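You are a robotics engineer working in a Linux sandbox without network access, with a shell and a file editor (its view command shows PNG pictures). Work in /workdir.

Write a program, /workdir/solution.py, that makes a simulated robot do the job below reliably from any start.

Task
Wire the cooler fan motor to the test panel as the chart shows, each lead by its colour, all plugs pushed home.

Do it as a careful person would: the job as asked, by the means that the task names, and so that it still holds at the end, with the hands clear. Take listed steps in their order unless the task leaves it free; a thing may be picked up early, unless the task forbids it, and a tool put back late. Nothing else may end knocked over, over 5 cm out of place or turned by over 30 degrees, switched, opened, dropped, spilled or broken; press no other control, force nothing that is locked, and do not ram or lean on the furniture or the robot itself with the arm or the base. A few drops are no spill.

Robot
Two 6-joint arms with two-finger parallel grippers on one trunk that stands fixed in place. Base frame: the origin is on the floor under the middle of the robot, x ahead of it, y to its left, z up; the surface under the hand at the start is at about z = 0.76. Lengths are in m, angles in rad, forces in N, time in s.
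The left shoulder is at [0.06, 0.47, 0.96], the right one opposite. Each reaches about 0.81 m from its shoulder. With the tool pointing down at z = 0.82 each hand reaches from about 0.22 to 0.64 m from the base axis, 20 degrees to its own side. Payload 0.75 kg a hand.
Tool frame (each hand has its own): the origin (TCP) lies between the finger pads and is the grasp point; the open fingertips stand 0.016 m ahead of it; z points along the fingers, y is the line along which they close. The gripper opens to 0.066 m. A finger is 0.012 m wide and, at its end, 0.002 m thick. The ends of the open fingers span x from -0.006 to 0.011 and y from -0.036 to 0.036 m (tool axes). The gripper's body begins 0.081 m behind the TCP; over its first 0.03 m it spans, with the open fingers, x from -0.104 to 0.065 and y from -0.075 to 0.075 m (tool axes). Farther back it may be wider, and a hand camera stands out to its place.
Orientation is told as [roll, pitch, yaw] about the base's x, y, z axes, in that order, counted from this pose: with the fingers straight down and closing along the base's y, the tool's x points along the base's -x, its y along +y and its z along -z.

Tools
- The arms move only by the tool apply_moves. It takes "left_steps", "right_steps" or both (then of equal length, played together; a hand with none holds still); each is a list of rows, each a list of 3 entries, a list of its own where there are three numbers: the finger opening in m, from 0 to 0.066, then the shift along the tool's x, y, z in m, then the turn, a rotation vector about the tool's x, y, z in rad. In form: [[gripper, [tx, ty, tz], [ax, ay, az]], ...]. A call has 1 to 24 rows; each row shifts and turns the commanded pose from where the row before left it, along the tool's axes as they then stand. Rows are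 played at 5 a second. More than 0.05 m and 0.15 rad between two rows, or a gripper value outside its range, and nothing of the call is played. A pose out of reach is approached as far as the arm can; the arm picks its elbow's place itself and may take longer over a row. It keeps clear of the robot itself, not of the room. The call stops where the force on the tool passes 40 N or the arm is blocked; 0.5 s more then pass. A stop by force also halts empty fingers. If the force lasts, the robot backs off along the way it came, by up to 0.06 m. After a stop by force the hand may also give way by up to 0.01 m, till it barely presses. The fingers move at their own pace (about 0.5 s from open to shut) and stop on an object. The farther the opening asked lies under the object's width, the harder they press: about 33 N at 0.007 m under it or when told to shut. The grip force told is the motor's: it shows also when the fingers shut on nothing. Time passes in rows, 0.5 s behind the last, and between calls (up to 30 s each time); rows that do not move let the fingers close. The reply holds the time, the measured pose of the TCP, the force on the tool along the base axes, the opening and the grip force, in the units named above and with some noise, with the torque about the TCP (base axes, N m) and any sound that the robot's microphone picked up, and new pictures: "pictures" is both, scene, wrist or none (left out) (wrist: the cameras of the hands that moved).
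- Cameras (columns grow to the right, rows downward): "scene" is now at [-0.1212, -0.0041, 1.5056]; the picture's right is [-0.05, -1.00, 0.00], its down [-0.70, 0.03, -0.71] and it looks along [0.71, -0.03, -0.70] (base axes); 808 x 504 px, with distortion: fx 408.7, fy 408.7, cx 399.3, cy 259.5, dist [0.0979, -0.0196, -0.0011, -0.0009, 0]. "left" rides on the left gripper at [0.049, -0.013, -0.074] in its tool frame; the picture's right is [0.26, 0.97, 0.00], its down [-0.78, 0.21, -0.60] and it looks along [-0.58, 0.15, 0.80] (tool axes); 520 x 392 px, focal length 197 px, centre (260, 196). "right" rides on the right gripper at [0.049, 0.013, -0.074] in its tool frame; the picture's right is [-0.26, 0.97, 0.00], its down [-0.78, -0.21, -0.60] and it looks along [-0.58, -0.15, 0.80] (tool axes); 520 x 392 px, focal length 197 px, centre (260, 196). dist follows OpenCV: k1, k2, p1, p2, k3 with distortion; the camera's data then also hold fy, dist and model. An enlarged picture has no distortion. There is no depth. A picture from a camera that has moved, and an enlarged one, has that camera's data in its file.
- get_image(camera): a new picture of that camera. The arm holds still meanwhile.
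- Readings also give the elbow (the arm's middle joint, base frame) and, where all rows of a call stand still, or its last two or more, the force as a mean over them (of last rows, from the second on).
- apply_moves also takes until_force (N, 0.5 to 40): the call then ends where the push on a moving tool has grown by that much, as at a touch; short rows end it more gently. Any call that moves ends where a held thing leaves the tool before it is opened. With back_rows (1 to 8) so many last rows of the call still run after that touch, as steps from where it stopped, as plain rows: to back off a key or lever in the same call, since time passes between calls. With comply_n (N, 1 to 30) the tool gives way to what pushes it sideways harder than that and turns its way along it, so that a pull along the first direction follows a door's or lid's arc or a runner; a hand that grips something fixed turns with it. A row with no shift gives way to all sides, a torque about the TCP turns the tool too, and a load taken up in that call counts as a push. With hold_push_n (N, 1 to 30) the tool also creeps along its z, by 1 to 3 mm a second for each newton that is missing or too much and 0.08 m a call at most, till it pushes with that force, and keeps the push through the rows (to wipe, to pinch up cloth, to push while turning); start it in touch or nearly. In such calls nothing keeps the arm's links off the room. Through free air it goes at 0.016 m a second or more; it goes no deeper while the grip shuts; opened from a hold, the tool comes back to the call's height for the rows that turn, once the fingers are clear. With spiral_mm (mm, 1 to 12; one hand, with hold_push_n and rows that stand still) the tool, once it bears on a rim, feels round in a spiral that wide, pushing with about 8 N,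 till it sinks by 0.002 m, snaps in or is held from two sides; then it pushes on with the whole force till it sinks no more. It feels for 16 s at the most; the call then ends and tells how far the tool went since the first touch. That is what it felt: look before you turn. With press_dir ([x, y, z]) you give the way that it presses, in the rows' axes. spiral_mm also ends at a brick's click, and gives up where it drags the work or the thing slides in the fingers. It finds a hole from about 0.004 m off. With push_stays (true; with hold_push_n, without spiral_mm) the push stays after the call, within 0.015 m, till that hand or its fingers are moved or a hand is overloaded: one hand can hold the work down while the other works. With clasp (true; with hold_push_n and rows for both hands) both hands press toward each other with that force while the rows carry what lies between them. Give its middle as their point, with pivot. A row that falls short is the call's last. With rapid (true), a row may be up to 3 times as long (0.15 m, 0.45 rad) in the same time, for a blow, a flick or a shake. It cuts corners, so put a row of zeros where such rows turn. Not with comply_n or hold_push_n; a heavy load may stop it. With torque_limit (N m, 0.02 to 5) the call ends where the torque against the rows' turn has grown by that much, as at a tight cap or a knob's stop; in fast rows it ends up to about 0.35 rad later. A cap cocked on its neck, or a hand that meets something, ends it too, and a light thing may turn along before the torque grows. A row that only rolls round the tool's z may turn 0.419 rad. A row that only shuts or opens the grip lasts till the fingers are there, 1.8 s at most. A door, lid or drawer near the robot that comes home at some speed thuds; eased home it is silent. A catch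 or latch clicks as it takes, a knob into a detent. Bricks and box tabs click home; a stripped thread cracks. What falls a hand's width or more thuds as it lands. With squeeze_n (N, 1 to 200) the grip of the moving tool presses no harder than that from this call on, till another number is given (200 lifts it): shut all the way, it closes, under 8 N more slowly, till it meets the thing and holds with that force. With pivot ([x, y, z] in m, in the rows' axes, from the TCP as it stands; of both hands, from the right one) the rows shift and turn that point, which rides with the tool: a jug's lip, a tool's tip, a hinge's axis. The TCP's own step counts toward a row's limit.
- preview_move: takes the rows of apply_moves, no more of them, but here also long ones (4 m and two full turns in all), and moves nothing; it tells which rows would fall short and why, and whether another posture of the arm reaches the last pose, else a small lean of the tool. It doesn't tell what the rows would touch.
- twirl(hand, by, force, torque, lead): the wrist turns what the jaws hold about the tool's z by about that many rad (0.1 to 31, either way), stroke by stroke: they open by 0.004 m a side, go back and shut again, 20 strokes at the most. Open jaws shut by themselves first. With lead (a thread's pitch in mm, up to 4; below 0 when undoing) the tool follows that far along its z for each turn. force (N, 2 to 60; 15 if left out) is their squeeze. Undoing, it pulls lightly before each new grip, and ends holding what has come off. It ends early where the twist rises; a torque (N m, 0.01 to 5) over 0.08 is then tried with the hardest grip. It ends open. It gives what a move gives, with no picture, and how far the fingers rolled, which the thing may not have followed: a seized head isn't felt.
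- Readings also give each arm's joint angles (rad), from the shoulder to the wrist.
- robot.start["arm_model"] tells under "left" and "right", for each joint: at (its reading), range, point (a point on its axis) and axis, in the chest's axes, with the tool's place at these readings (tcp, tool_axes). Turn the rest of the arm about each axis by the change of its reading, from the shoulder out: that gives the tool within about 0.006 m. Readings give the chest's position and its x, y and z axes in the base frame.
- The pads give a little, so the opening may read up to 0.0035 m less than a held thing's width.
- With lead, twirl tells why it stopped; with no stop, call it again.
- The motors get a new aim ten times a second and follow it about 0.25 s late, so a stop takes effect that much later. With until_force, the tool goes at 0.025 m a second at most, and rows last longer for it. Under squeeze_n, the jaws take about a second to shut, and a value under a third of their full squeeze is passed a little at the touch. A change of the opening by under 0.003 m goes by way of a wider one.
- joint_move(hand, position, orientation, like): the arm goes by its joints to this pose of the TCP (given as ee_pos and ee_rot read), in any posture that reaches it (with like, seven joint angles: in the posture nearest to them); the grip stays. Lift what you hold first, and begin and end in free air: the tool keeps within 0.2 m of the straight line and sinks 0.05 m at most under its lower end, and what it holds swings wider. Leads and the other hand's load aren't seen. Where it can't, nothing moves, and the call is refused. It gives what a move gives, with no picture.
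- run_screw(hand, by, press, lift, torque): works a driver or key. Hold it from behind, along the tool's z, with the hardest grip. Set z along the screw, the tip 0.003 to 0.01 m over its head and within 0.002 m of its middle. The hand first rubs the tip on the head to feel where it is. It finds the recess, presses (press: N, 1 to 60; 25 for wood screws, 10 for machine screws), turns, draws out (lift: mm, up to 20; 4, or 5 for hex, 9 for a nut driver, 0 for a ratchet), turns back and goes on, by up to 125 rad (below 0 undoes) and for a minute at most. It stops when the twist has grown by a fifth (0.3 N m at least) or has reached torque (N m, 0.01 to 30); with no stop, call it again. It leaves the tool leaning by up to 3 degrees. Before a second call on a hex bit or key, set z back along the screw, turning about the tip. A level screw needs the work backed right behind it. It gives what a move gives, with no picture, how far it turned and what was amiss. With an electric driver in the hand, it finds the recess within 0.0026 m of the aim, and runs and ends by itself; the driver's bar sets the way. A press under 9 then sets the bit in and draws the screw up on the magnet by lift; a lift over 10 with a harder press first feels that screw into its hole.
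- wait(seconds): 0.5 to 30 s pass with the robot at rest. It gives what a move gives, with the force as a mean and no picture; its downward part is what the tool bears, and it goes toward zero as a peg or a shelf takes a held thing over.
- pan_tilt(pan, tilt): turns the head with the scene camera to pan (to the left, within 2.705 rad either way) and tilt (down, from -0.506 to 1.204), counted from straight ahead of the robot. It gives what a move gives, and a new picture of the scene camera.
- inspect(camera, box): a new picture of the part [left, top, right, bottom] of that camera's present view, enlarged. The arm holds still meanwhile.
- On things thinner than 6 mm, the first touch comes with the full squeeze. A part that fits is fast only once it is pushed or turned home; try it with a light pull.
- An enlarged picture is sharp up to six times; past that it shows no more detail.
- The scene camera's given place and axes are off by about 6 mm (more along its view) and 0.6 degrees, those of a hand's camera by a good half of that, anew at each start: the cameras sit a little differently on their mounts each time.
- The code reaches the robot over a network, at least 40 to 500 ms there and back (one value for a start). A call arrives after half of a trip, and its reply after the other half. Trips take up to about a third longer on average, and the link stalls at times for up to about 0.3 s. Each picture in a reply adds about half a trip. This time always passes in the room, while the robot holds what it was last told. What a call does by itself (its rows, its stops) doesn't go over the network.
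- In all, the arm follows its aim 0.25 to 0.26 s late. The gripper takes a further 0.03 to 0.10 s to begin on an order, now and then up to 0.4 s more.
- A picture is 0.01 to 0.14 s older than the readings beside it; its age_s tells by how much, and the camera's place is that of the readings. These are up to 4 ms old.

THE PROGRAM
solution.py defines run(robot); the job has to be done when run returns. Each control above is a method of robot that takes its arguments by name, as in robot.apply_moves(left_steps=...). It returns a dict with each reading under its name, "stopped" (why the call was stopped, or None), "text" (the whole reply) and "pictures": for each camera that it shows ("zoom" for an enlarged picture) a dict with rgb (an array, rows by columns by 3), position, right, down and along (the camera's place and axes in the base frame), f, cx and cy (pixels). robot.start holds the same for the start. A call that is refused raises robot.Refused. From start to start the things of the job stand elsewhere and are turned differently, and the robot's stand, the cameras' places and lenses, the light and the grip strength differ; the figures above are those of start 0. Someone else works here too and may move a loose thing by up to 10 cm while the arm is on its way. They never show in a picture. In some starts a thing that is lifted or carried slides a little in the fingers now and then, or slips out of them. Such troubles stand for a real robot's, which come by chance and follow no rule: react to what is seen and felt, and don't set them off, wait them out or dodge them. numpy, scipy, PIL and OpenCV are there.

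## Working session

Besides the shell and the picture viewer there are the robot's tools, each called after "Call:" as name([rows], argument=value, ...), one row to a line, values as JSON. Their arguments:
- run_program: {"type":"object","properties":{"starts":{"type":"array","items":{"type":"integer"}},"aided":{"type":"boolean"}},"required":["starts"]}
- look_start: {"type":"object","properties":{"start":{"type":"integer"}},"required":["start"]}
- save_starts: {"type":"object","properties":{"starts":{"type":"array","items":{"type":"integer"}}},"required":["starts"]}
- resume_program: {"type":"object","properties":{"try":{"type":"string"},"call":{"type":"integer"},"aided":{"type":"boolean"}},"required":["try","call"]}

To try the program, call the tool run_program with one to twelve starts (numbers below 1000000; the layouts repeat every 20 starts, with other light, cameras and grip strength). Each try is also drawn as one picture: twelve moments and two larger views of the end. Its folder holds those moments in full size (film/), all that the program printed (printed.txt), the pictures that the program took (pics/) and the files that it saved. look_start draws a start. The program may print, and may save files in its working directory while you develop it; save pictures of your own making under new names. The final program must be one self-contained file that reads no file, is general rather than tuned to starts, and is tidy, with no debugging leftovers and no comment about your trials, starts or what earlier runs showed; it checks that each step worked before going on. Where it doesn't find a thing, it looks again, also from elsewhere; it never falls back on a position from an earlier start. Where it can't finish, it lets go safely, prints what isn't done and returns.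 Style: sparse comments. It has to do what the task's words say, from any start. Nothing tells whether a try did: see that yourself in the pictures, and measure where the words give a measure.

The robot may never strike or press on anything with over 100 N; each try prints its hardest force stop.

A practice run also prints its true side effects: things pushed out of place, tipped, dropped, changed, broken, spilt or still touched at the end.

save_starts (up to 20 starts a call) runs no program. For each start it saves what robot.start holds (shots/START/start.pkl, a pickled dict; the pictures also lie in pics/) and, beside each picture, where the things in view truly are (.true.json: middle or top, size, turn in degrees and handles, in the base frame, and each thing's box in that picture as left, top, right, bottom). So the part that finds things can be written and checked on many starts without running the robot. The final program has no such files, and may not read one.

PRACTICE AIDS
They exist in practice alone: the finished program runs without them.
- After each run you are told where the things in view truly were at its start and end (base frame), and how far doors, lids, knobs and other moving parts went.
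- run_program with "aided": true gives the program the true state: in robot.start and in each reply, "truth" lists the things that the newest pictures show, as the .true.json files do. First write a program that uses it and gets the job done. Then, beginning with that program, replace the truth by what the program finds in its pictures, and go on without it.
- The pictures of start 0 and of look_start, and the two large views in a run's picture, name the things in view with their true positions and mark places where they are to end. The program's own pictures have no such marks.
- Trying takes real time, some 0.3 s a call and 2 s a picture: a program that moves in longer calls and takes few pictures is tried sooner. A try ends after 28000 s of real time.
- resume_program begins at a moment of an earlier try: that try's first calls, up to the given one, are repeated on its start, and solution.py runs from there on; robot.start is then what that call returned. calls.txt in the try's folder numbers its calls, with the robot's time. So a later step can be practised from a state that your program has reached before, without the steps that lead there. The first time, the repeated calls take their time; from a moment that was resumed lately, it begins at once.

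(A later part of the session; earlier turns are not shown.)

```bash
cd /workdir; sed -n 333,353p src/a_base.py; sed -n 1,66p src/b_vision.py; cat src/c_motion.py
```

```text
        def distances(mean, cov):
            gaps = blobs[:, :2] - mean.reshape(-1, 1, 2)
            inverse = np.linalg.inv(cov[rows[:, :, None], rows[:, None, :]])
            return np.where(sized, np.sum(gaps @ inverse * gaps, -1), np.inf)

        best, best_score = {}, 0
        for i, j in np.argwhere(distances(mean, cov) < 16):
            m, c, pairs, score = mean, cov, {}, 0
            while True:
                score += 1 - distances(m, c)[i, j] / 40
                pairs[i] = j
                gain = c[:, rows[i]] @ np.linalg.inv(c[np.ix_(rows[i], rows[i])])
                m, c = m + gain @ (blobs[j, :2] - m[rows[i]]), c - gain @ c[rows[i]] + 1e-6 * np.eye(len(c))
                rest = distances(m, c)
                rest[list(pairs)] = rest[:, list(pairs.values())] = np.inf
                i, j = np.unravel_index(rest.argmin(), rest.shape)
                if rest[i, j] > 16:
                    break
            if score > best_score:
                best, best_score = pairs, score
        return {names[i]: blobs[j, :2] for i, j in best.items()}


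def sample(image, pixels):
    flat = np.asarray(pixels, np.float32).reshape(-1, pixels.shape[-2], 2)
    values = cv2.remap(image, flat[..., 0], flat[..., 1], cv2.INTER_LINEAR, borderMode=cv2.BORDER_REPLICATE)
    return values.reshape(pixels.shape[:-1] + image.shape[2:])


def likeness(image, colour):
    """How much each pixel looks like a lead of this colour, from 0 to 1."""
    r, g, b = np.moveaxis(image, -1, 0)
    top = image.max(-1) + 8
    if colour == 'red':
        return ramp((r - 2 * g + b) / (r + g + b + 20), 0.17, 0.33) * ramp((r - b) / top, 0.15, 0.3)
    if colour == 'yellow':
        green = g / (r + 1)
        return ramp((np.minimum(r, g) - b) / (g + 8) + 0.18 * ramp(green, 0.75, 0.92), 0.4, 0.58) * ramp(green, 0.45, 0.58)
    if colour == 'blue':
        return ramp((b - r) / top, 0.15, 0.4)
    if colour == 'dark':
        return ramp(top, 140, 65)
    tint = (r - b) / (r + b + 25)
    if colour == 'grey':
        return ramp(np.abs(tint), 0.24, 0.12) * ramp(top, 235, 105)
    r0, _, b0 = np.moveaxis(cv2.medianBlur(image.astype(np.uint8), 91).astype(np.float32), -1, 0)
    usual, shade = (r0 - b0) / (r0 + b0 + 25), r / (r0 + 1)
    dark = ramp(shade, 0.7, 0.45) * ramp(tint - usual / 2, 0.12, 0.04)
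    shiny = ramp(shade, 1.3, 0.9) * ramp(tint - usual / 2, 0.03, -0.04) * ramp(usual, 0.1, 0.2)
    return np.maximum(dark, shiny) * ramp(tint, -0.25, -0.15)


def dark_discs(view):
    """Dark ellipses on a light ground, as rows of column, row and long diameter."""
    grey = cv2.GaussianBlur(view.image.mean(2), (0, 0), 0.6)
    ground = cv2.morphologyEx(grey, cv2.MORPH_CLOSE, np.ones((41, 41), np.uint8))
    found = []
    for level in (0.7, 0.55, 0.82, 0.9):
        dark = ((grey < level * ground) & (ground > 90)).astype(np.uint8)
        for outline in cv2.findContours(dark, cv2.RETR_CCOMP, cv2.CHAIN_APPROX_NONE)[0]:
            area = -cv2.contourArea(outline, True)
            if not 10 <= len(outline) <= 300 or area < 8:
                continue
            centre, sizes, _ = cv2.fitEllipse(outline)
            solid = cv2.contourArea(cv2.convexHull(outline)) < 1.12 * area + 2
            if solid and min(sizes) > 1 and abs(4 * area / (np.pi * sizes[0] * sizes[1]) - 1) < 0.08:
                if all(np.hypot(centre[0] - u, centre[1] - v) > 3 for u, v, _ in found):
                    found.append((*centre, max(sizes) + 1))
    return np.array(found).reshape(-1, 3)


def find_row(view, blobs, name, free):
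    """Searches the whole picture for a unit's row of free sockets; gives its pose and their pixels."""
    names, pitch = ROWS[name]
    points = view.at_height(blobs[:, :2], SOCKET_Z)
    keep = [i for i, p in enumerate(points)
            if norm(p[:2]) < 1 and abs(np.log(blobs[i, 2] / (2 * DISC * view.scale(p)))) < 0.2]
    blobs, points = blobs[keep], points[keep]
    along = np.array([pitch * ((len(names) - 1) / 2 - names.index(socket)) for socket in free])
    best, best_score = (None, {}), 0
    for a, b, (i, j) in product(points, points, combinations(range(len(free)), 2)):
        step = (a - b) / (along[i] - along[j])
        if abs(norm(step) - 1) < 0.045 and step[1] > 0.6:
            middle = a - along[i] * step
            gaps = norm(middle + along[:, None, None] * step - points)
            score = np.sum(ramp(gaps.min(1), 0.003, 0)) - 5 * abs(norm(step) - 1)
            if score > best_score:


def hand_spheres(opening):
    """The hand as rows of x, y, z, radius in tool axes; the first two are the fingertips."""
    half = opening / 2
    rows = [(0.002, s * (half + y), z, r) for y, z, r in
            ((0.001, 0.009, 0.007), (0.005, -0.014, 0.011), (0.018, -0.05, 0.021)) for s in (1, -1)]
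    rows += [(x, y, -0.097, 0.017) for x in (-0.02, 0.012) for y in (-0.06, -0.02, 0.02, 0.06)]
    rows += [(-0.093, y, z, 0.013) for y in (-0.011, 0.011) for z in (-0.092, -0.114)]
    rows += [(-0.06, 0, -0.108, 0.025), (0.054, 0, -0.082, 0.012), (0, 0, -0.125, 0.036), (0, 0, -0.165, 0.033),
             (0, 0, -0.2, 0.038)]
    return np.array(rows)


def box_distance(points, low, high):
    gaps = np.maximum(np.subtract(low, points), np.subtract(points, high))
    return norm(np.maximum(gaps, 0)) + np.minimum(gaps.max(-1), 0)


def post_distance(points, centre, radius, top):
    gaps = np.stack([norm(points[..., :2] - centre) - radius, points[..., 2] - top], -1)
    return norm(np.maximum(gaps, 0)) + np.minimum(gaps.max(-1), 0)


def penalty(value, enough, weight=1.0):
    return weight * (np.maximum(enough - value, 0) / enough) ** 2


class Rig:
    """Moves the arms clear of the things on the table, and takes pictures."""
    FRICTION = np.array([0.003, 0.010, 0.007, 0.003, 0.005, 0.004])
    STIFFNESS = np.array([65.0, 280, 280, 80, 150, 10])

    def __init__(self, robot):
        self.robot, self.state = robot, robot.start
        self.arms = {hand: Arm(robot.start, hand) for hand in HANDS}
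        self.world = World(self.arms)
        self.lag = {hand: np.zeros(6) for hand in HANDS}
        self.opening = {hand: 0.066 for hand in HANDS}
        self.held = {hand: None for hand in HANDS}
        self.seated, self.heard = set(), []
        self.located, self.scene, self.views, self.table = False, None, [], None

    def joints(self, hand):
        arm, q = self.arms[hand], np.array(self.state[hand + '_joint angles'])[Arm.JOINTS]
        p, rot = arm.pose(q)
        read = Rotation.from_euler('xyz', self.state[hand + '_ee_rot']).as_matrix() @ DOWNWARD
        miss = np.r_[self.state[hand + '_ee_pos'] - p, unspin(read @ rot.T)]
        jac, weights = arm.jacobian(q), np.array([25.0] * 3 + [1.0] * 3)
        return q + np.linalg.solve(jac.T * weights @ jac + 0.1 * np.eye(6), jac.T * weights @ miss)

    def tool(self, hand):
        return self.world.tool(hand, self.joints(hand))

    def width(self, hand):
        return self.state[hand + '_gripper_width']

    def solve(self, hand, p, rot):
        """The readings at which the tool truly stands at this pose."""
        q = self.arms[hand].inverse(p, rot)
        return q - self.world.error(hand, q)

    def body(self, hand, q, opening, held=None):
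        p, rot, points, _ = self.arms[hand].forward(q)
        spheres = hand_spheres(opening)
        spheres[19, 1] = EYE[hand][1]
        if held:
            spheres = np.vstack([[[*(held.centre + s * held.axis), RADIUS] for s in (TIP - RADIUS, -HALF)], spheres])
        forearm = points[..., 4:5, :] + np.array([[0.2], [0.4], [0.6]]) * (points[..., 2:3, :] - points[..., 4:5, :])
        centres = np.concatenate([p[..., None, :] + spheres[:, :3] @ flip(rot), forearm], -2)
        return centres, np.r_[spheres[:, 3], [0.038] * 3]

    def distance(self, points, plugs=()):
        """From these points to the panel with its chart, the motor, and the plugs in the named sockets."""
        if not self.located:
            return points[..., 2] - 1.0
        found = []
        for name in ROWS:
            origin, inward, left = self.world.frame(name)
            local = (points - origin * [1, 1, 0]) @ np.array([inward, left, UP]).T
            if name == 'panel':
                found.append(box_distance(local, [0, -0.135, 0], [0.125, 0.135, 0.834]))
                local[..., 0] -= 0.17 * (local[..., 2] - 0.834)
                found.append(box_distance(local, [0.04, -0.135, 0], [0.06, 0.135, 1.02]))
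                found.append(box_distance(local, [0.04, -0.135, 0], [0.125, 0.135, 0.845]))
                found.append(box_distance(local, [0.04, -0.09, 0], [0.11, 0.09, 0.96]))
            else:
                found.append(box_distance(local, [0, -0.064, 0], [0.027, 0.064, 0.83]))
                found.append(box_distance(local, [0, -0.056, 0], [0.13, 0.056, 0.772]))
                found += [post_distance(local, [0.075, 0], r, top) for r, top in ((0.048, 0.888), (0.016, 0.9), (0.005, 0.926))]
        for name in plugs:
            inward, v = self.world.frame(name)[1], points - self.world.socket(name)
            found.append(norm(v - np.clip(v @ inward, -0.08, 0)[..., None] * inward) - RADIUS)
        return np.min(found, 0)

    def clearance(self, hand, q, opening, held=None, close=False, skip=None):
        """Least distance of the arm from everything, for the readings q; close is for work with the fingertips."""
        centres, radii = self.body(hand, q + self.world.error(hand, q), opening, held)
        fingers = 6 if held else 4
        gaps = self.distance(centres, self.seated - {skip}) - radii
        gaps[..., :fingers] += 0.014 * close
        return np.minimum(gaps.min(-1), (centres[..., 2] - radii - TABLE)[..., fingers:].min(-1))

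    def leeway(self, hand, q, opening):
        """How much nearer the arm may come to the robot's own platform, or go out past the robot's side."""
        centres, radii = self.body(hand, q, opening)
        platform = box_distance(centres, [-1, -1, 0], [0.153, 1, 0.815]) - radii - 0.032
        elbow = self.arms[hand].forward(q)[2][..., 2, 1]
        return np.minimum(np.minimum(platform, FLANK - np.abs(centres[..., 1]) - radii).min(-1), FLANK - np.abs(elbow) - 0.06)

    def strain(self, hand, q, opening, **options):
        """The cost of working in a posture; infinite where it cannot be taken."""
        slack, leeway = self.arms[hand].slack(q), self.leeway(hand, q, opening)
        clear = self.clearance(hand, q, opening, **options)
        cost = (penalty(clear, 0.022, 5) + penalty(leeway, 0.02, 3) + penalty(slack, 0.3, 1.5)
                + penalty(np.abs(q[..., 4]), 0.4, 3))
        return np.where((slack > 0.05) & (leeway > 0.001) & (clear > 0.006), cost, np.inf)

    def softness(self, hand, q, direction):
        """How far the tool trails its command for each newton that it pushes in this direction."""
        return np.sum((direction @ self.arms[hand].jacobian(q)[..., :3, :]) ** 2 / self.STIFFNESS, -1)

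    def rows(self, hand, path, pace):
        """Eased rows along a joint path, each leading by what the joints' friction holds back.
        At pace 0 they fill one call."""
        arm, start = self.arms[hand], self.joints(hand)
        p, rot = arm.pose(path)
        efforts = np.max([norm(np.diff(p, axis=0)) / 0.046, norm(unspin(flip(rot[:-1]) @ rot[1:])) / 0.14,
                          np.abs(np.diff(path, axis=0)).max(1) / 0.17], 0)
        marks = np.r_[0, np.cumsum(efforts + 1e-9)]
        count = int(1.5 * marks[-1] / pace) + 2 if pace else 24
        while True:
            t = np.arange(1, count + 1) / count
            aims = np.array([np.interp(marks[-1] * t * t * (3 - 2 * t), marks, column) for column in path.T]).T
            commands, lag = [start + self.lag[hand]], self.lag[hand]
            for aim, step in zip(aims, np.diff(np.vstack([start, aims]), axis=0)):
                lag = lag + (self.FRICTION * np.sign(step) - lag) * np.minimum(1, np.abs(step) / 0.001)
                commands.append(aim + lag)
            p, rot = arm.pose(np.array(commands))
            shifts, turns = apply(flip(rot[:-1]), np.diff(p, axis=0)), unspin(flip(rot[:-1]) @ rot[1:])
            if norm(shifts).max() < 0.0495 and norm(turns).max() < 0.148:
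                return [[self.opening[hand], s.tolist(), a.tolist()] for s, a in zip(shifts, turns)], commands[-1], lag
            count += 1

    def send(self, hand, rows, **options):
        try:
            self.state = self.robot.apply_moves(**{hand + '_steps': rows}, **options)
        except self.robot.Refused as refusal:
            raise Setback(f'a move was refused: {refusal}')
        self.heard += [sound for sound in ('snap', 'pop') if sound in str(self.state.get('heard'))]
        if self.held[hand] and self.width(hand) < 0.005:
            self.held[hand] = None
            raise Setback('the plug slipped out of the fingers')
        return self.state

    def follow(self, hand, path, pace=1.0, **options):
        """Plays a joint path; tells whether a touch that was asked for ended it."""
        start = self.joints(hand)
        path = np.vstack([start, path])
        rows, command, lag = self.rows(hand, path, pace)
        if len(rows) > 24:
            fine = np.linspace(0, len(path) - 1, 2 * len(path) - 1)
            path = np.array([np.interp(fine, np.arange(len(path)), column) for column in path.T]).T
            half = len(path) // 2
            return self.follow(hand, path[1:half + 1], pace, **options) or self.follow(hand, path[half + 1:], pace, **options)
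        reply = self.send(hand, rows, **options)
        end = self.joints(hand)
        if reply['stopped'] and 'until_force' in options:
            self.lag[hand] = lag
            return True
        astray = norm(self.arms[hand].pose(end)[0] - self.arms[hand].pose(path[-1])[0]) > 0.03
        if reply['stopped'] or astray:
            self.lag[hand] = np.zeros(6)
            raise Setback(f'the {hand} arm did not get through')
        tracked = np.clip(command - end, -1.6 * self.FRICTION, 1.6 * self.FRICTION)
        self.lag[hand] = np.where(np.abs(end - start) > 2.5 * self.FRICTION, lag, tracked)
        return False

    def line(self, hand, p, rot=None, pace=0.6, **options):
        """Takes the tool straight to a true pose."""
        q = self.joints(hand)
        p0, rot0 = self.world.tool(hand, q)
        turn = np.zeros(3) if rot is None else unspin(rot @ rot0.T)
        path, true = [], q + self.world.error(hand, q)
        for t in np.linspace(0.125, 1, 8):
            true = self.arms[hand].nearest(p0 + t * (p - p0), spin(t * turn) @ rot0, true)
            q = true - self.world.error(hand, q)
            q = true - self.world.error(hand, q)
            path.append(q)
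        if self.arms[hand].slack(np.array(path)).min() < min(0, self.arms[hand].slack(self.joints(hand)) - 0.02):
            raise Setback(f'the {hand} arm cannot reach there')
        return self.follow(hand, path, pace, **options)

    def glide(self, hand, goal, pace):
        """Takes the TCP straight to where it stands at the readings goal, while the wrist turns evenly."""
        arm, start, t = self.arms[hand], self.joints(hand), np.linspace(0, 1, 13)[1:, None]
        p0, p1 = arm.pose(np.array([start, goal]))[0]
        self.follow(hand, arm.through(p0 + t * (p1 - p0), start + t * (goal - start)), pace)

    def shift_aim(self, hand, change):
        """Moves the joints' aim by a small step, whether or not the joints can follow."""
        aim = self.joints(hand) + self.lag[hand]
        (p0, p1), (rot0, rot1) = self.arms[hand].pose(np.array([aim, aim + change]))
        row = [self.opening[hand], (rot0.T @ (p1 - p0) / 2).tolist(), (unspin(rot0.T @ rot1) / 2).tolist()]
        reply = self.send(hand, [row, row])
        self.lag[hand] = (aim + change - self.joints(hand)) * (not reply['stopped'])
        return reply

    def travel(self, hand, goal, pace=1.0, opening=None, anchor=None, berth=0.04):
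        """Takes the arm to the readings goal along the best of many arcs; anchor is where a held lead ends."""
        arm, start, held = self.arms[hand], self.joints(hand), self.held[hand]
        if opening is not None:
            self.opening[hand] = opening
        width = max(self.opening[hand], self.width(hand))
        p0, p1 = arm.pose(np.array([start, goal]))[0]
        t = np.linspace(0, 1, 25)[:, None]
        blend = np.hstack([(1 - t) ** 3, 3 * t * (1 - t) ** 2, 3 * t * t * (1 - t), t ** 3])

        def shortfall(gaps):
            ends = np.minimum(gaps[:, :1] + 0.3 * t.T, gaps[:, -1:] + 0.3 * (1 - t.T))
            return np.maximum(np.minimum(berth, ends) - gaps, 0).max(1)

        def best(lifts, backs, outs, timings):
            points, shares = [], []
            for lift, back, out, timing in product(lifts, backs, outs, timings):
                offset = np.array([-back, SIDE[hand] * out, lift])
                controls = np.array([p0, p0 + 0.15 * (p1 - p0) + offset, p1 - 0.15 * (p1 - p0) + offset, p1])
                if lift:
                    controls[1:3, 2] = np.maximum(controls[1:3, 2], max(p0[2], p1[2]))
                points.append(blend @ controls)
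                shares.append(t ** timing if timing >= 1 else 1 - (1 - t) ** (1 / timing))
            points, guess = np.array(points), start + t * (goal - start) + 0 * np.array(shares)
            guess[..., 3:] = (start + np.array(shares) * (goal - start))[..., 3:]
            paths = arm.through(points, guess)
            clear, leeway = self.clearance(hand, paths, width, held), self.leeway(hand, paths, width)
            short = shortfall(clear)
            if held:
                short += 0.5 * shortfall(self.distance(points * [1, 1, 0] + (TABLE + 0.02) * UP))
            if anchor is not None:
                far = norm(points - anchor)
                short += 0.3 * (far.max(1) - far[:, [0, -1]].max(1))
            faults = (np.maximum(np.minimum(0.01, leeway[:, [0, -1]].min(1) - 0.001) - leeway.min(1), 0)
                      + norm(arm.pose(paths)[0] - points).max(1) + 0.1 * np.maximum(-arm.slack(paths).min(1), 0))
            cost = (norm(np.diff(points, axis=1)).sum(1) + 0.1 * norm(np.diff(paths, axis=1)).sum(1) + 20 * short
                    + 600 * short ** 2 + 100 * faults)
            return paths[cost.argmin()], (short + faults)[cost.argmin()]

        path, fault = best((0, 0.04), (0, 0.05), (0,), (1,))
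        if fault > 0.004:
            path, fault = best((0, 0.05, 0.12, 0.22), (0, 0.07, 0.16), (0, 0.1, 0.22), (0.4, 1, 2.5))
        self.follow(hand, path[1:], pace)

    def grip(self, hand, opening):
        self.opening[hand] = opening
        if opening > 0:
            self.held[hand] = None
        self.send(hand, [[opening, [0, 0, 0], [0, 0, 0]]])

    def rest(self, hand):
        return self.solve(hand, np.array([0.29, 0.44 * SIDE[hand], 1.1]), DOWNWARD)

    def park(self, hand):
        if norm(self.joints(hand) - self.rest(hand)) > 0.15:
            self.travel(hand, self.rest(hand))

    def glance(self, hand):
        q = self.joints(hand)
        self.world.arrive(hand, q)
        return self.world.settle(View(self.robot.get_image(camera=hand)['pictures'][hand], hand, q, self.width(hand)))

    def zoom(self, hand, point, power):
        """An enlarged picture from a hand's camera, centred near a point."""
        q, first = self.joints(hand), self.robot.start['pictures'][hand]
        self.world.arrive(hand, q)
        p, rot = self.world.tool(hand, q)
        p0, rot0 = self.arms[hand].pose(self.arms[hand].at)
        place = p0 + rot0 @ ((point - p) @ rot - self.world.x[self.world.part[hand, 'mount']][:3])
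        box = zoom_box(View(first).project(place), first, power)
        return self.world.settle(View(self.robot.inspect(camera=hand, box=box)['pictures']['zoom'], hand, q, self.width(hand)))


def zoom_box(pixel, picture, power):
    size = np.array(picture['rgb'].shape[1::-1])
    half = size / (2 * power)
    middle = np.clip(pixel, half, size - half)
    return [int(round(v)) for v in (*(middle - half), *(middle + half))]
```

```bash
cd /workdir; cat src/d_plan.py
```

```text
Plan = namedtuple('Plan', 'cost hand tilt skew plug socket')
TILTS = np.radians([10, 16, 21, 26, 31, 36])
SKEWS = np.radians([-36, -24, -12, 0, 12, 24, 36])
ROLLS = np.radians([-40, -30, -20, -10, 0, 10, 20, 30, 40])
JAW, RELEASE, HOVER, PIN = 0.026, 0.02, 0.07, TIP - HALF
# Before a socket the plug waits low and nose up, so that its wire stays off the robot's platform.
WAITING = dict(gap=0.025, rise=0.04, nose=0.2)
# Loops from sockets this far ahead hang clear of the platform; no unit is shifted by more than the leeway.
ROOMY, LEEWAY = 0.38, 0.039


def mesh(*values):
    return [a.ravel() for a in np.meshgrid(*values, indexing='ij')]


def flat(points, z=0.0):
    return points * [1, 1, 0] + np.multiply.outer(z, UP)


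def grasp_pose(centre, yaw, tilt):
    """The tool with its fingertips on the table, to either side of a lying plug."""
    ahead = 0.006 * np.cos(tilt) + 0.016 * np.sin(tilt) - 0.007
    height = 0.011 * np.sin(tilt) + 0.016 * np.cos(tilt)
    return flat(centre, TABLE + height) - np.asarray(ahead)[..., None] * heading(yaw), stance(yaw, tilt)


def usual_hold(tilt):
    p, rot = grasp_pose(np.zeros(3), 0.0, tilt)
    return Plug(apply(flip(rot), (TABLE + RADIUS) * UP - p), rot[..., 0, :], 0.0)


class Scout(Rig):
    """Finds the motor, the panel and the plugs."""

    def overlook(self, point, focal=1150):
        box = zoom_box(View(self.scene).project(point), self.scene, focal / self.scene['f'])
        return self.world.settle(View(self.robot.inspect(camera='scene', box=box)['pictures']['zoom']))

    def hidden(self, points, margin=0.0):
        """Whether the motor or the panel stands between the head camera and these points."""
        rays = self.views[0].place - points
        steps = np.arange(0, 0.27, 0.01)[:, None] * (rays / rays[..., 2:])[..., None, :]
        return self.distance(points[..., None, :] + steps).min(-1) < margin

    def locate(self, views, units=ROWS):
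        """Brings the poses of the units up to date; tells whether their free sockets were all found."""
        discs, complete = [dark_discs(view) for view in views], True
        for name in units:
            free = [socket for socket in ROWS[name][0] if socket not in self.seated]
            enough = min(len(free), max(3, len(free) - 2))
            found = [self.world.match(view, blobs, free) if self.located else {} for view, blobs in zip(views, discs)]
            if max(map(len, found)) < enough:
                rows = [find_row(view, blobs, name, free) for view, blobs in zip(views, discs) if len(blobs)]
                pose, hits = max(rows, key=lambda row: len(row[1]), default=(None, {}))
                if len(hits) >= max(enough, 2) and not (self.located and norm(pose[:2] - self.world.frame(name)[0][:2]) > 0.13):
                    self.world.reset(name, pose)
                    found = [self.world.match(view, blobs, free) for view, blobs in zip(views, discs)]
            complete &= max(map(len, found)) >= enough
            for i, view in enumerate(views):
                if len(found[i]) >= min(2, len(free)):
                    self.world.learn(view, found[i])
                    used = np.array(list(found[i].values())).reshape(-1, 1, 2)
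                    discs[i] = discs[i][np.all(norm(discs[i][:, :2] - used) > 1, 0)]
        return complete

    def look(self):
        for hand in HANDS:
            self.park(hand)
        for tilt, x in ((0.9, 0.42), (0.75, 0.55), (1.05, 0.35)):
            if self.scene is None:
                self.state = self.robot.pan_tilt(pan=0.0, tilt=tilt)
                self.scene = self.state['pictures']['scene']
            self.views = [self.overlook(np.array([x, y, TABLE])) for y in (0, 0.3, -0.3)]
            if self.locate(self.views) or self.located:
                self.located = True
                self.table = TableMap([self.world.settle(view) for view in self.views], self.hidden)
                return
            self.scene = None
        raise Setback('the sockets of the motor and the panel are not to be seen')

    def socketed(self, view, name):
        """Fits the plug that should sit in a socket."""
        inward = self.world.frame(name)[1]
        start = Plug(self.world.socket(name) - HALF * inward, inward, 0)
        looks = ('black', 'grey', 'dark') if COLOUR[name] == 'black' else (COLOUR[name],)
        fits = [fit_plug(view, look, start, level_frame(inward), [0.004, 0.003, 0.0003, 0.03, 0.005]) for look in looks]
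        return max(fits, key=lambda fit: fit.score)

    def loose_plugs(self, colour, views):
        found = [plug for view in views for plug in lying_plugs(view, colour, TableMap.LOW + 0.04, TableMap.HIGH - 0.04)
                 if plug.score > 0.6 and self.distance(plug.centre) > 0.008
                 and (view.hand or not self.hidden(plug.centre) and self.table.around(plug.centre) > 0.4)]
        plugs = []
        for plug in sorted(found, key=lambda plug: -plug.score):
            if all(norm(plug.centre - other.centre) > 0.011 for other in plugs):
                plugs.append(plug)
        return plugs[:len(set(CHART[colour]) - self.seated)]

    def visit(self, hand, points, yaw, dip, far, cost):
        """Takes a picture from the best of these ways for a hand's camera to look at a point, if any will do."""
        rot = stance(yaw, np.pi / 2 - dip - 0.2 + 0 * yaw)
        eye = points - far[:, None] * (np.cos(dip) * heading(yaw) - np.sin(dip) * UP)
        q = self.solve(hand, eye - rot @ EYE[hand], rot)
        cost = (cost + self.strain(hand, q, 0.066) + penalty(self.clearance(hand, q, 0.066), 0.05, 8)
                + 0.3 * norm(q - self.joints(hand)))
        if not np.isfinite(cost.min()):
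            return []
        self.travel(hand, q[cost.argmin()], opening=0.066)
        return [self.glance(hand)]

    def calibrate(self, hand):
        """Shows the sockets to a hand's camera from several sides, to learn where that arm truly stands."""
        views = []
        for swing, dip, far in ((55, 38, 0.34), (25, 58, 0.27), (0, 48, 0.23)):
            origin, inward, left = self.world.frame('panel')
            more, turn, aside = mesh((0, 0.03, 0.06), np.radians([0, 10, 20]), (0.06, 0.1, 0.14))
            yaw = bearing(inward) - SIDE[hand] * (np.radians(swing) + turn)
            for view in self.visit(hand, origin + np.outer(SIDE[hand] * aside, left), yaw, np.radians(dip), far + more,
                                   5 * more + turn + 3 * np.abs(aside - 0.08)):
                views.append(view)
                self.sight(view, 3)
        for side in (1, -1) if views else ():
            corner, pixel, clarity = fingertip([self.world.settle(view) for view in views], side)
            if clarity > 0.25:
                self.world.learn_mount(views[-1], corner, pixel)
        self.park(hand)

    def search(self, colour):
        """Looks for a lead's loose plugs with the hands' cameras."""
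        plugs = []
        for hand in HANDS:
            for x, y in ((0.26, 0.06), (0.28, 0.3), (0.5, 0.3)):
                yaw, far = mesh(np.radians([0, -30, -60, -90]) * SIDE[hand], (0.26, 0.3, 0.34))
                views = self.visit(hand, np.array([x, SIDE[hand] * y, TABLE]), yaw, 1.2, far, 10 * far)
                plugs = self.loose_plugs(colour, views)
                if plugs:
                    break
            self.park(hand)
            if plugs:
                break
        return plugs

    def strays(self, colour, plug, views):
        """Where the views agree on another lead in the way of the fingers: distances aside of a plug, and heights."""
        s, t, h = mesh(np.arange(-0.034, 0.011, 0.002), np.arange(-0.016, 0.017, 0.002), np.arange(0.002, 0.045, 0.002))
        points = flat(plug.centre, TABLE) + np.stack([s, t, h], -1) @ level_frame(unit(flat(plug.axis)))
        found = np.zeros(len(points), bool)
        for other in set(CHART) - {colour, 'black'}:
            votes, vetoed = 0, False
            for view in views:
                pixels, blur = view.project(points), int(0.003 * view.scale(plug.centre)) | 1
                shown = view.shows(pixels) & ~view.behind_fingers(points, 0.002)
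                there = sample(cv2.dilate(view.mask(other), np.ones((blur, blur))), pixels) > 0.5
                votes, vetoed = votes + (shown & there) * (2 if view.hand else 1), vetoed | shown & ~there
            found |= (votes > 2) & ~vetoed & (s > -0.011 - 0.5 * h)
        return np.abs(t[found]), h[found]

    def sight(self, view, least):
        """Takes in the free sockets that a hand's camera shows."""
        found = self.world.match(view, dark_discs(view), [name for name in OWNER if name not in self.seated])
        if len(found) < least:
            return {}
        self.world.learn(view, found)
        return found


class Planner(Scout):
    """Chooses arm, grasp and posture."""

    def __init__(self, robot):
        super().__init__(robot)
        self.failed, self.undone = [], dict.fromkeys(CHART, 0)

    def facing(self, name, held, roll, gap, rise=0.0, nose=0.0):
        """The tool with a held plug in line with a socket and its tip this far before the face."""
        _, inward, left = self.world.frame(name)
        rot = stance(bearing(inward), np.arcsin(held.axis[..., 2]), roll)
        rot = spin(-nose * left) @ between(apply(rot, held.axis), inward) @ rot
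        return self.world.socket(name) - gap * inward + rise * UP - apply(rot, held.centre + TIP * held.axis), rot

    def insertions(self, hand, name, held, roll):
        """The cost of each way into a socket, and the readings at which it begins."""
        seat, front, waiting = (self.solve(hand, *self.facing(name, held, roll, **where))
                                for where in (dict(gap=-PIN), dict(gap=0.024), WAITING))
        soft = np.maximum(self.softness(hand, seat, self.world.frame(name)[1]) / 0.003 - 1, 0)
        cost = (self.strain(hand, seat, RELEASE, close=True, skip=name) + 5 * soft ** 2
                + penalty(self.arms[hand].bend(seat), 1.2, 10)
                + sum(self.strain(hand, q, 0.01, close=True, skip=name) for q in (front, waiting)) / 2)
        return cost + 1.5 * roll ** 2 + 3 * np.maximum(norm(seat - waiting) + norm(seat - front) - 1.0, 0), waiting

    def grasps(self, hand, centre, yaw, tilt):
        """The cost of each way to grasp a lying plug, and the readings at which it begins."""
        p, rot = grasp_pose(centre, yaw, tilt)
        low, high = self.solve(hand, p, rot), self.solve(hand, p + HOVER * UP, rot)
        spheres = hand_spheres(JAW)
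        centres = p[..., None, :] + spheres[:, :3] @ flip(rot)
        undersides = (centres - spheres[:, 3:] * UP)[..., 2:, :]
        crowding = (self.table.may_be_filled(undersides) * ramp(undersides[..., 2], 0.88, 0.8)).max(-1)
        passing = self.distance(flat(centres[..., :2, :], SOCKET_Z), self.seated).min(-1)
        return (self.strain(hand, low, JAW, close=True) + self.strain(hand, high, JAW) / 2 + 4 * crowding
                + penalty(passing, 0.013, 12) + 3 * np.maximum(norm(high - low) - 0.7, 0)), high

    def entangled(self, colour, plug):
        """Whether other wires lie where the fingers close."""
        points = plug.centre + patch(range(-14, 10, 3), (-14, -11, -8, 8, 11, 14)) @ level_frame(plug.axis)[:2]
        return any(self.table.at(layer, points).sum() > 2 for other, layer in self.table.leads.items()
                   if other not in (colour, 'black'))

    def plan(self, plug, socket, hands=HANDS):
        """The best way to take a lying plug to a socket, or with no socket just to pick it up."""
        plans, dip = [], -np.arcsin(plug.axis[2])
        for hand in hands:
            tilt, skew = mesh(TILTS, SKEWS)
            cost, q = self.grasps(hand, plug.centre, bearing(plug.axis) + skew, tilt - dip)
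            cost = cost + 4 * (tilt - 0.45) ** 2 + 6 * skew ** 2 + 0.1 * norm(q - self.rest(hand))
            for old in self.failed:
                if old.hand == hand and norm(old.plug.centre - plug.centre) < 0.008:
                    cost += 1.5 + 2 * (np.abs(skew - old.skew) < 0.1)
            if socket:
                held_tilt, roll = mesh(TILTS, ROLLS)
                after, goal = self.insertions(hand, socket, usual_hold(held_tilt), roll)
                cost += np.where(tilt[:, None] == held_tilt, after + 0.04 * norm(q[:, None] - goal) ** 2, np.inf).min(1)
            i = cost.argmin()
            plans.append(Plan(cost[i], hand, tilt[i] - dip, skew[i], plug, socket))
        return min(plans, key=lambda plan: plan.cost)

    def mouth(self, name):
        """Where the wire leaves a plug in this socket."""
        return self.world.socket(name) - 0.045 * self.world.frame(name)[1]

    def spots(self):
        """Open places on the table, with a cost for how narrow each is."""
        x, y = mesh(np.arange(0.23, 0.56, 0.015), np.arange(-0.44, 0.45, 0.025))
        points = np.stack([x, y, 0 * x + TABLE + RADIUS], -1)
        taken = ~self.table.bare | np.any(list(self.table.leads.values()), 0)
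        room = self.table.at(self.table.room(taken), points)
        keep = (self.table.around(points) > 0.6) & (self.distance(points, self.seated) > 0.045)
        return points[keep], (penalty(room, 0.035, 4) + penalty(x - self.table.edge, 0.1, 8))[keep]

    def onward(self, centres, yaws, socket):
        """The cost of taking plugs that lay like this to a socket."""
        costs = []
        for hand, tilt in product(HANDS, TILTS[[2, 3, 4]]):
            after, goal = self.insertions(hand, socket, usual_hold(tilt), ROLLS)
            if np.isfinite(after.min()):
                cost, q = self.grasps(hand, centres, yaws, tilt + 0 * yaws)
                costs.append(cost + (after + 0.04 * norm(q[:, None] - goal) ** 2).min(1))
        return np.min(costs + [np.full(len(centres), np.inf)], 0)

    def sideways(self, name):
        """The direction along the faces from a socket toward the one at its lead's other end."""
        left = unit(sum(self.world.frame(owner)[2] for owner in ROWS))
        return left * np.sign((self.world.socket(PARTNER[name]) - self.world.socket(name)) @ left)

    def ends(self, colour):
        """A lead's free sockets in working order. A short lead between the units begins where there is
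        less room, and at its other end when it has to be laid anew."""
        first, second = CHART[colour]
        run = self.world.socket(second) - self.world.socket(first)
        if OWNER[first] != OWNER[second] and norm(run) < 0.15 and (run[0] < -0.045) != self.undone[colour] % 2:
            first, second = second, first
        return [name for name in (first, second) if name not in self.seated]

    def choose(self, colour, plugs, candidates):
        """The next step with a lead, if any; a plug that no arm can take to its socket is moved."""
        free, plans = self.ends(colour), []
        for plug in candidates:
            doubt = 3 * self.entangled(colour, plug) + 4 * max(0.85 - plug.score, 0)
            side = np.cross(plug.axis, sum(other.centre - plug.centre for other in plugs)) @ UP
            for name in free + [None]:
                plan = self.plan(plug, name)
                extra = (side * self.sideways(name)[1] < 0) + 7 * (name != free[0]) if name else 12
                plans.append(plan._replace(cost=plan.cost + doubt + extra))
        return min((plan for plan in plans if np.isfinite(plan.cost)), key=lambda plan: plan.cost, default=None)

    def buries(self, colour, other):
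        """Whether this lead's loop would come to lie over a loose plug of the other."""
        name = CHART[colour][0]
        start, way = self.world.socket(name), self.sideways(name)
        width = (self.world.socket(PARTNER[name]) - start) @ way
        return any(-0.04 < (plug.centre - start) @ way < width + 0.04 and plug.centre[0] < start[0] + 0.02
                   for plug in self.loose_plugs(other, self.views))

    def front(self, points, depth):
        """These points, set at a depth before the faces of the motor and the panel."""
        points = flat(points, SOCKET_Z)
        ahead = np.arange(0.6, 0.2, -0.004)
        lines = points[..., None, :] * [0, 1, 1] + ahead[:, None] * [1, 0, 0]
        first = np.where(self.distance(lines) < depth, ahead, points[..., :1] - depth).min(-1)
        return points * [0, 1, 1] + first[..., None] * [1, 0, 0]

    def landings(self, colour, name, shift):
        """Places for a lead's free plug while the other goes into this socket, the best first."""
        start, way = self.world.socket(name), self.sideways(name)
        reach = np.arange(0.6 * LENGTH[colour], 0.05, -0.015)
        legs = np.array([(self.world.socket(taken) - start) @ way for taken in self.seated | {name}])
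        cost = penalty(np.abs(reach[:, None] - 0.03 - legs), 0.08).sum(1) - 0.5 * reach
        end = self.world.socket(PARTNER[name])
        points = end + (reach[np.argsort(cost)[:8], None] - abs(shift) / 2 - (end - start) @ way) * way
        points = self.front(points, np.clip(end[0] - self.table.edge - 0.06, 0.05, 0.075) + shift / 2)
        return np.maximum(points, [self.table.edge + 0.04, -np.inf, 0])

    def lift_spots(self, point, ahead):
        """Places over which to lift a lead whose plug was taken here, the best first."""
        behind = flat(point - 0.08 * ahead)
        return behind + np.linspace(0, 0.6, 5)[:, None] * (np.array([self.table.edge + 0.09, behind[1], 0]) - behind)

    def aloft(self, hand, colour, spots, yaw):
        """The readings at which a held lead's free plug hangs clear over one of the spots (the first if
        it can), and those at which that plug stands on the table."""
        index, turn, nose, height = mesh(range(len(spots)), np.radians(np.arange(-90, 91, 15)),
                                         np.radians(np.arange(20, 71, 10)), (0.09, 0.05))
        touch = TABLE + LENGTH[colour] + 0.07 - 0.055 * (1 - np.sin(nose))
        p = flat(spots[index], touch) + 0.06 * np.cos(nose)[:, None] * heading(yaw + turn)
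        rot = stance(yaw + turn, np.arcsin(self.held[hand].axis[2]) + nose)
        high, low = self.solve(hand, p + np.outer(height, UP), rot), self.solve(hand, p - 0.02 * UP, rot)
        cost = (self.strain(hand, high, 0.01) + self.strain(hand, low, 0.01) + 2 * turn ** 2 + 2 * (nose - 0.9) ** 2
                + 0.5 * index - 50 * height + 0.2 * norm(high - self.joints(hand)) ** 2 + norm(high - low) ** 2)
        if not np.isfinite(cost.min()):
            raise Setback(f'the {hand} arm cannot lift the {colour} lead clear')
        return high[cost.argmin()], low[cost.argmin()]

    def drawn_out(self, hand, colour, name, end):
        """The readings at which a held lead lies stretched from its other end past this socket."""
        (_, inward, left), held = self.world.frame(name), self.held[hand]
        p, rot = self.facing(name, held, 0.0, **WAITING)
        side = np.sign((p - end) @ left)
        spare = max(LENGTH[colour] - 0.08 - abs((p - end) @ left), 0)
        share, turn, rise, nose = mesh((1, 0.7, 0.4, 0), (0, 0.3, 0.6), (0.01, 0.03, 0.06), (0.2, 0.4, 0.6))
        q = self.solve(hand, p + np.outer(side * spare * share, left) + np.outer(rise, UP),
                       stance(bearing(inward) + side * turn, np.arcsin(held.axis[2]) + nose))
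        return q[np.argmin(self.strain(hand, q, 0.01) + 6 * (1 - share) - turn + 15 * rise - nose)]
```

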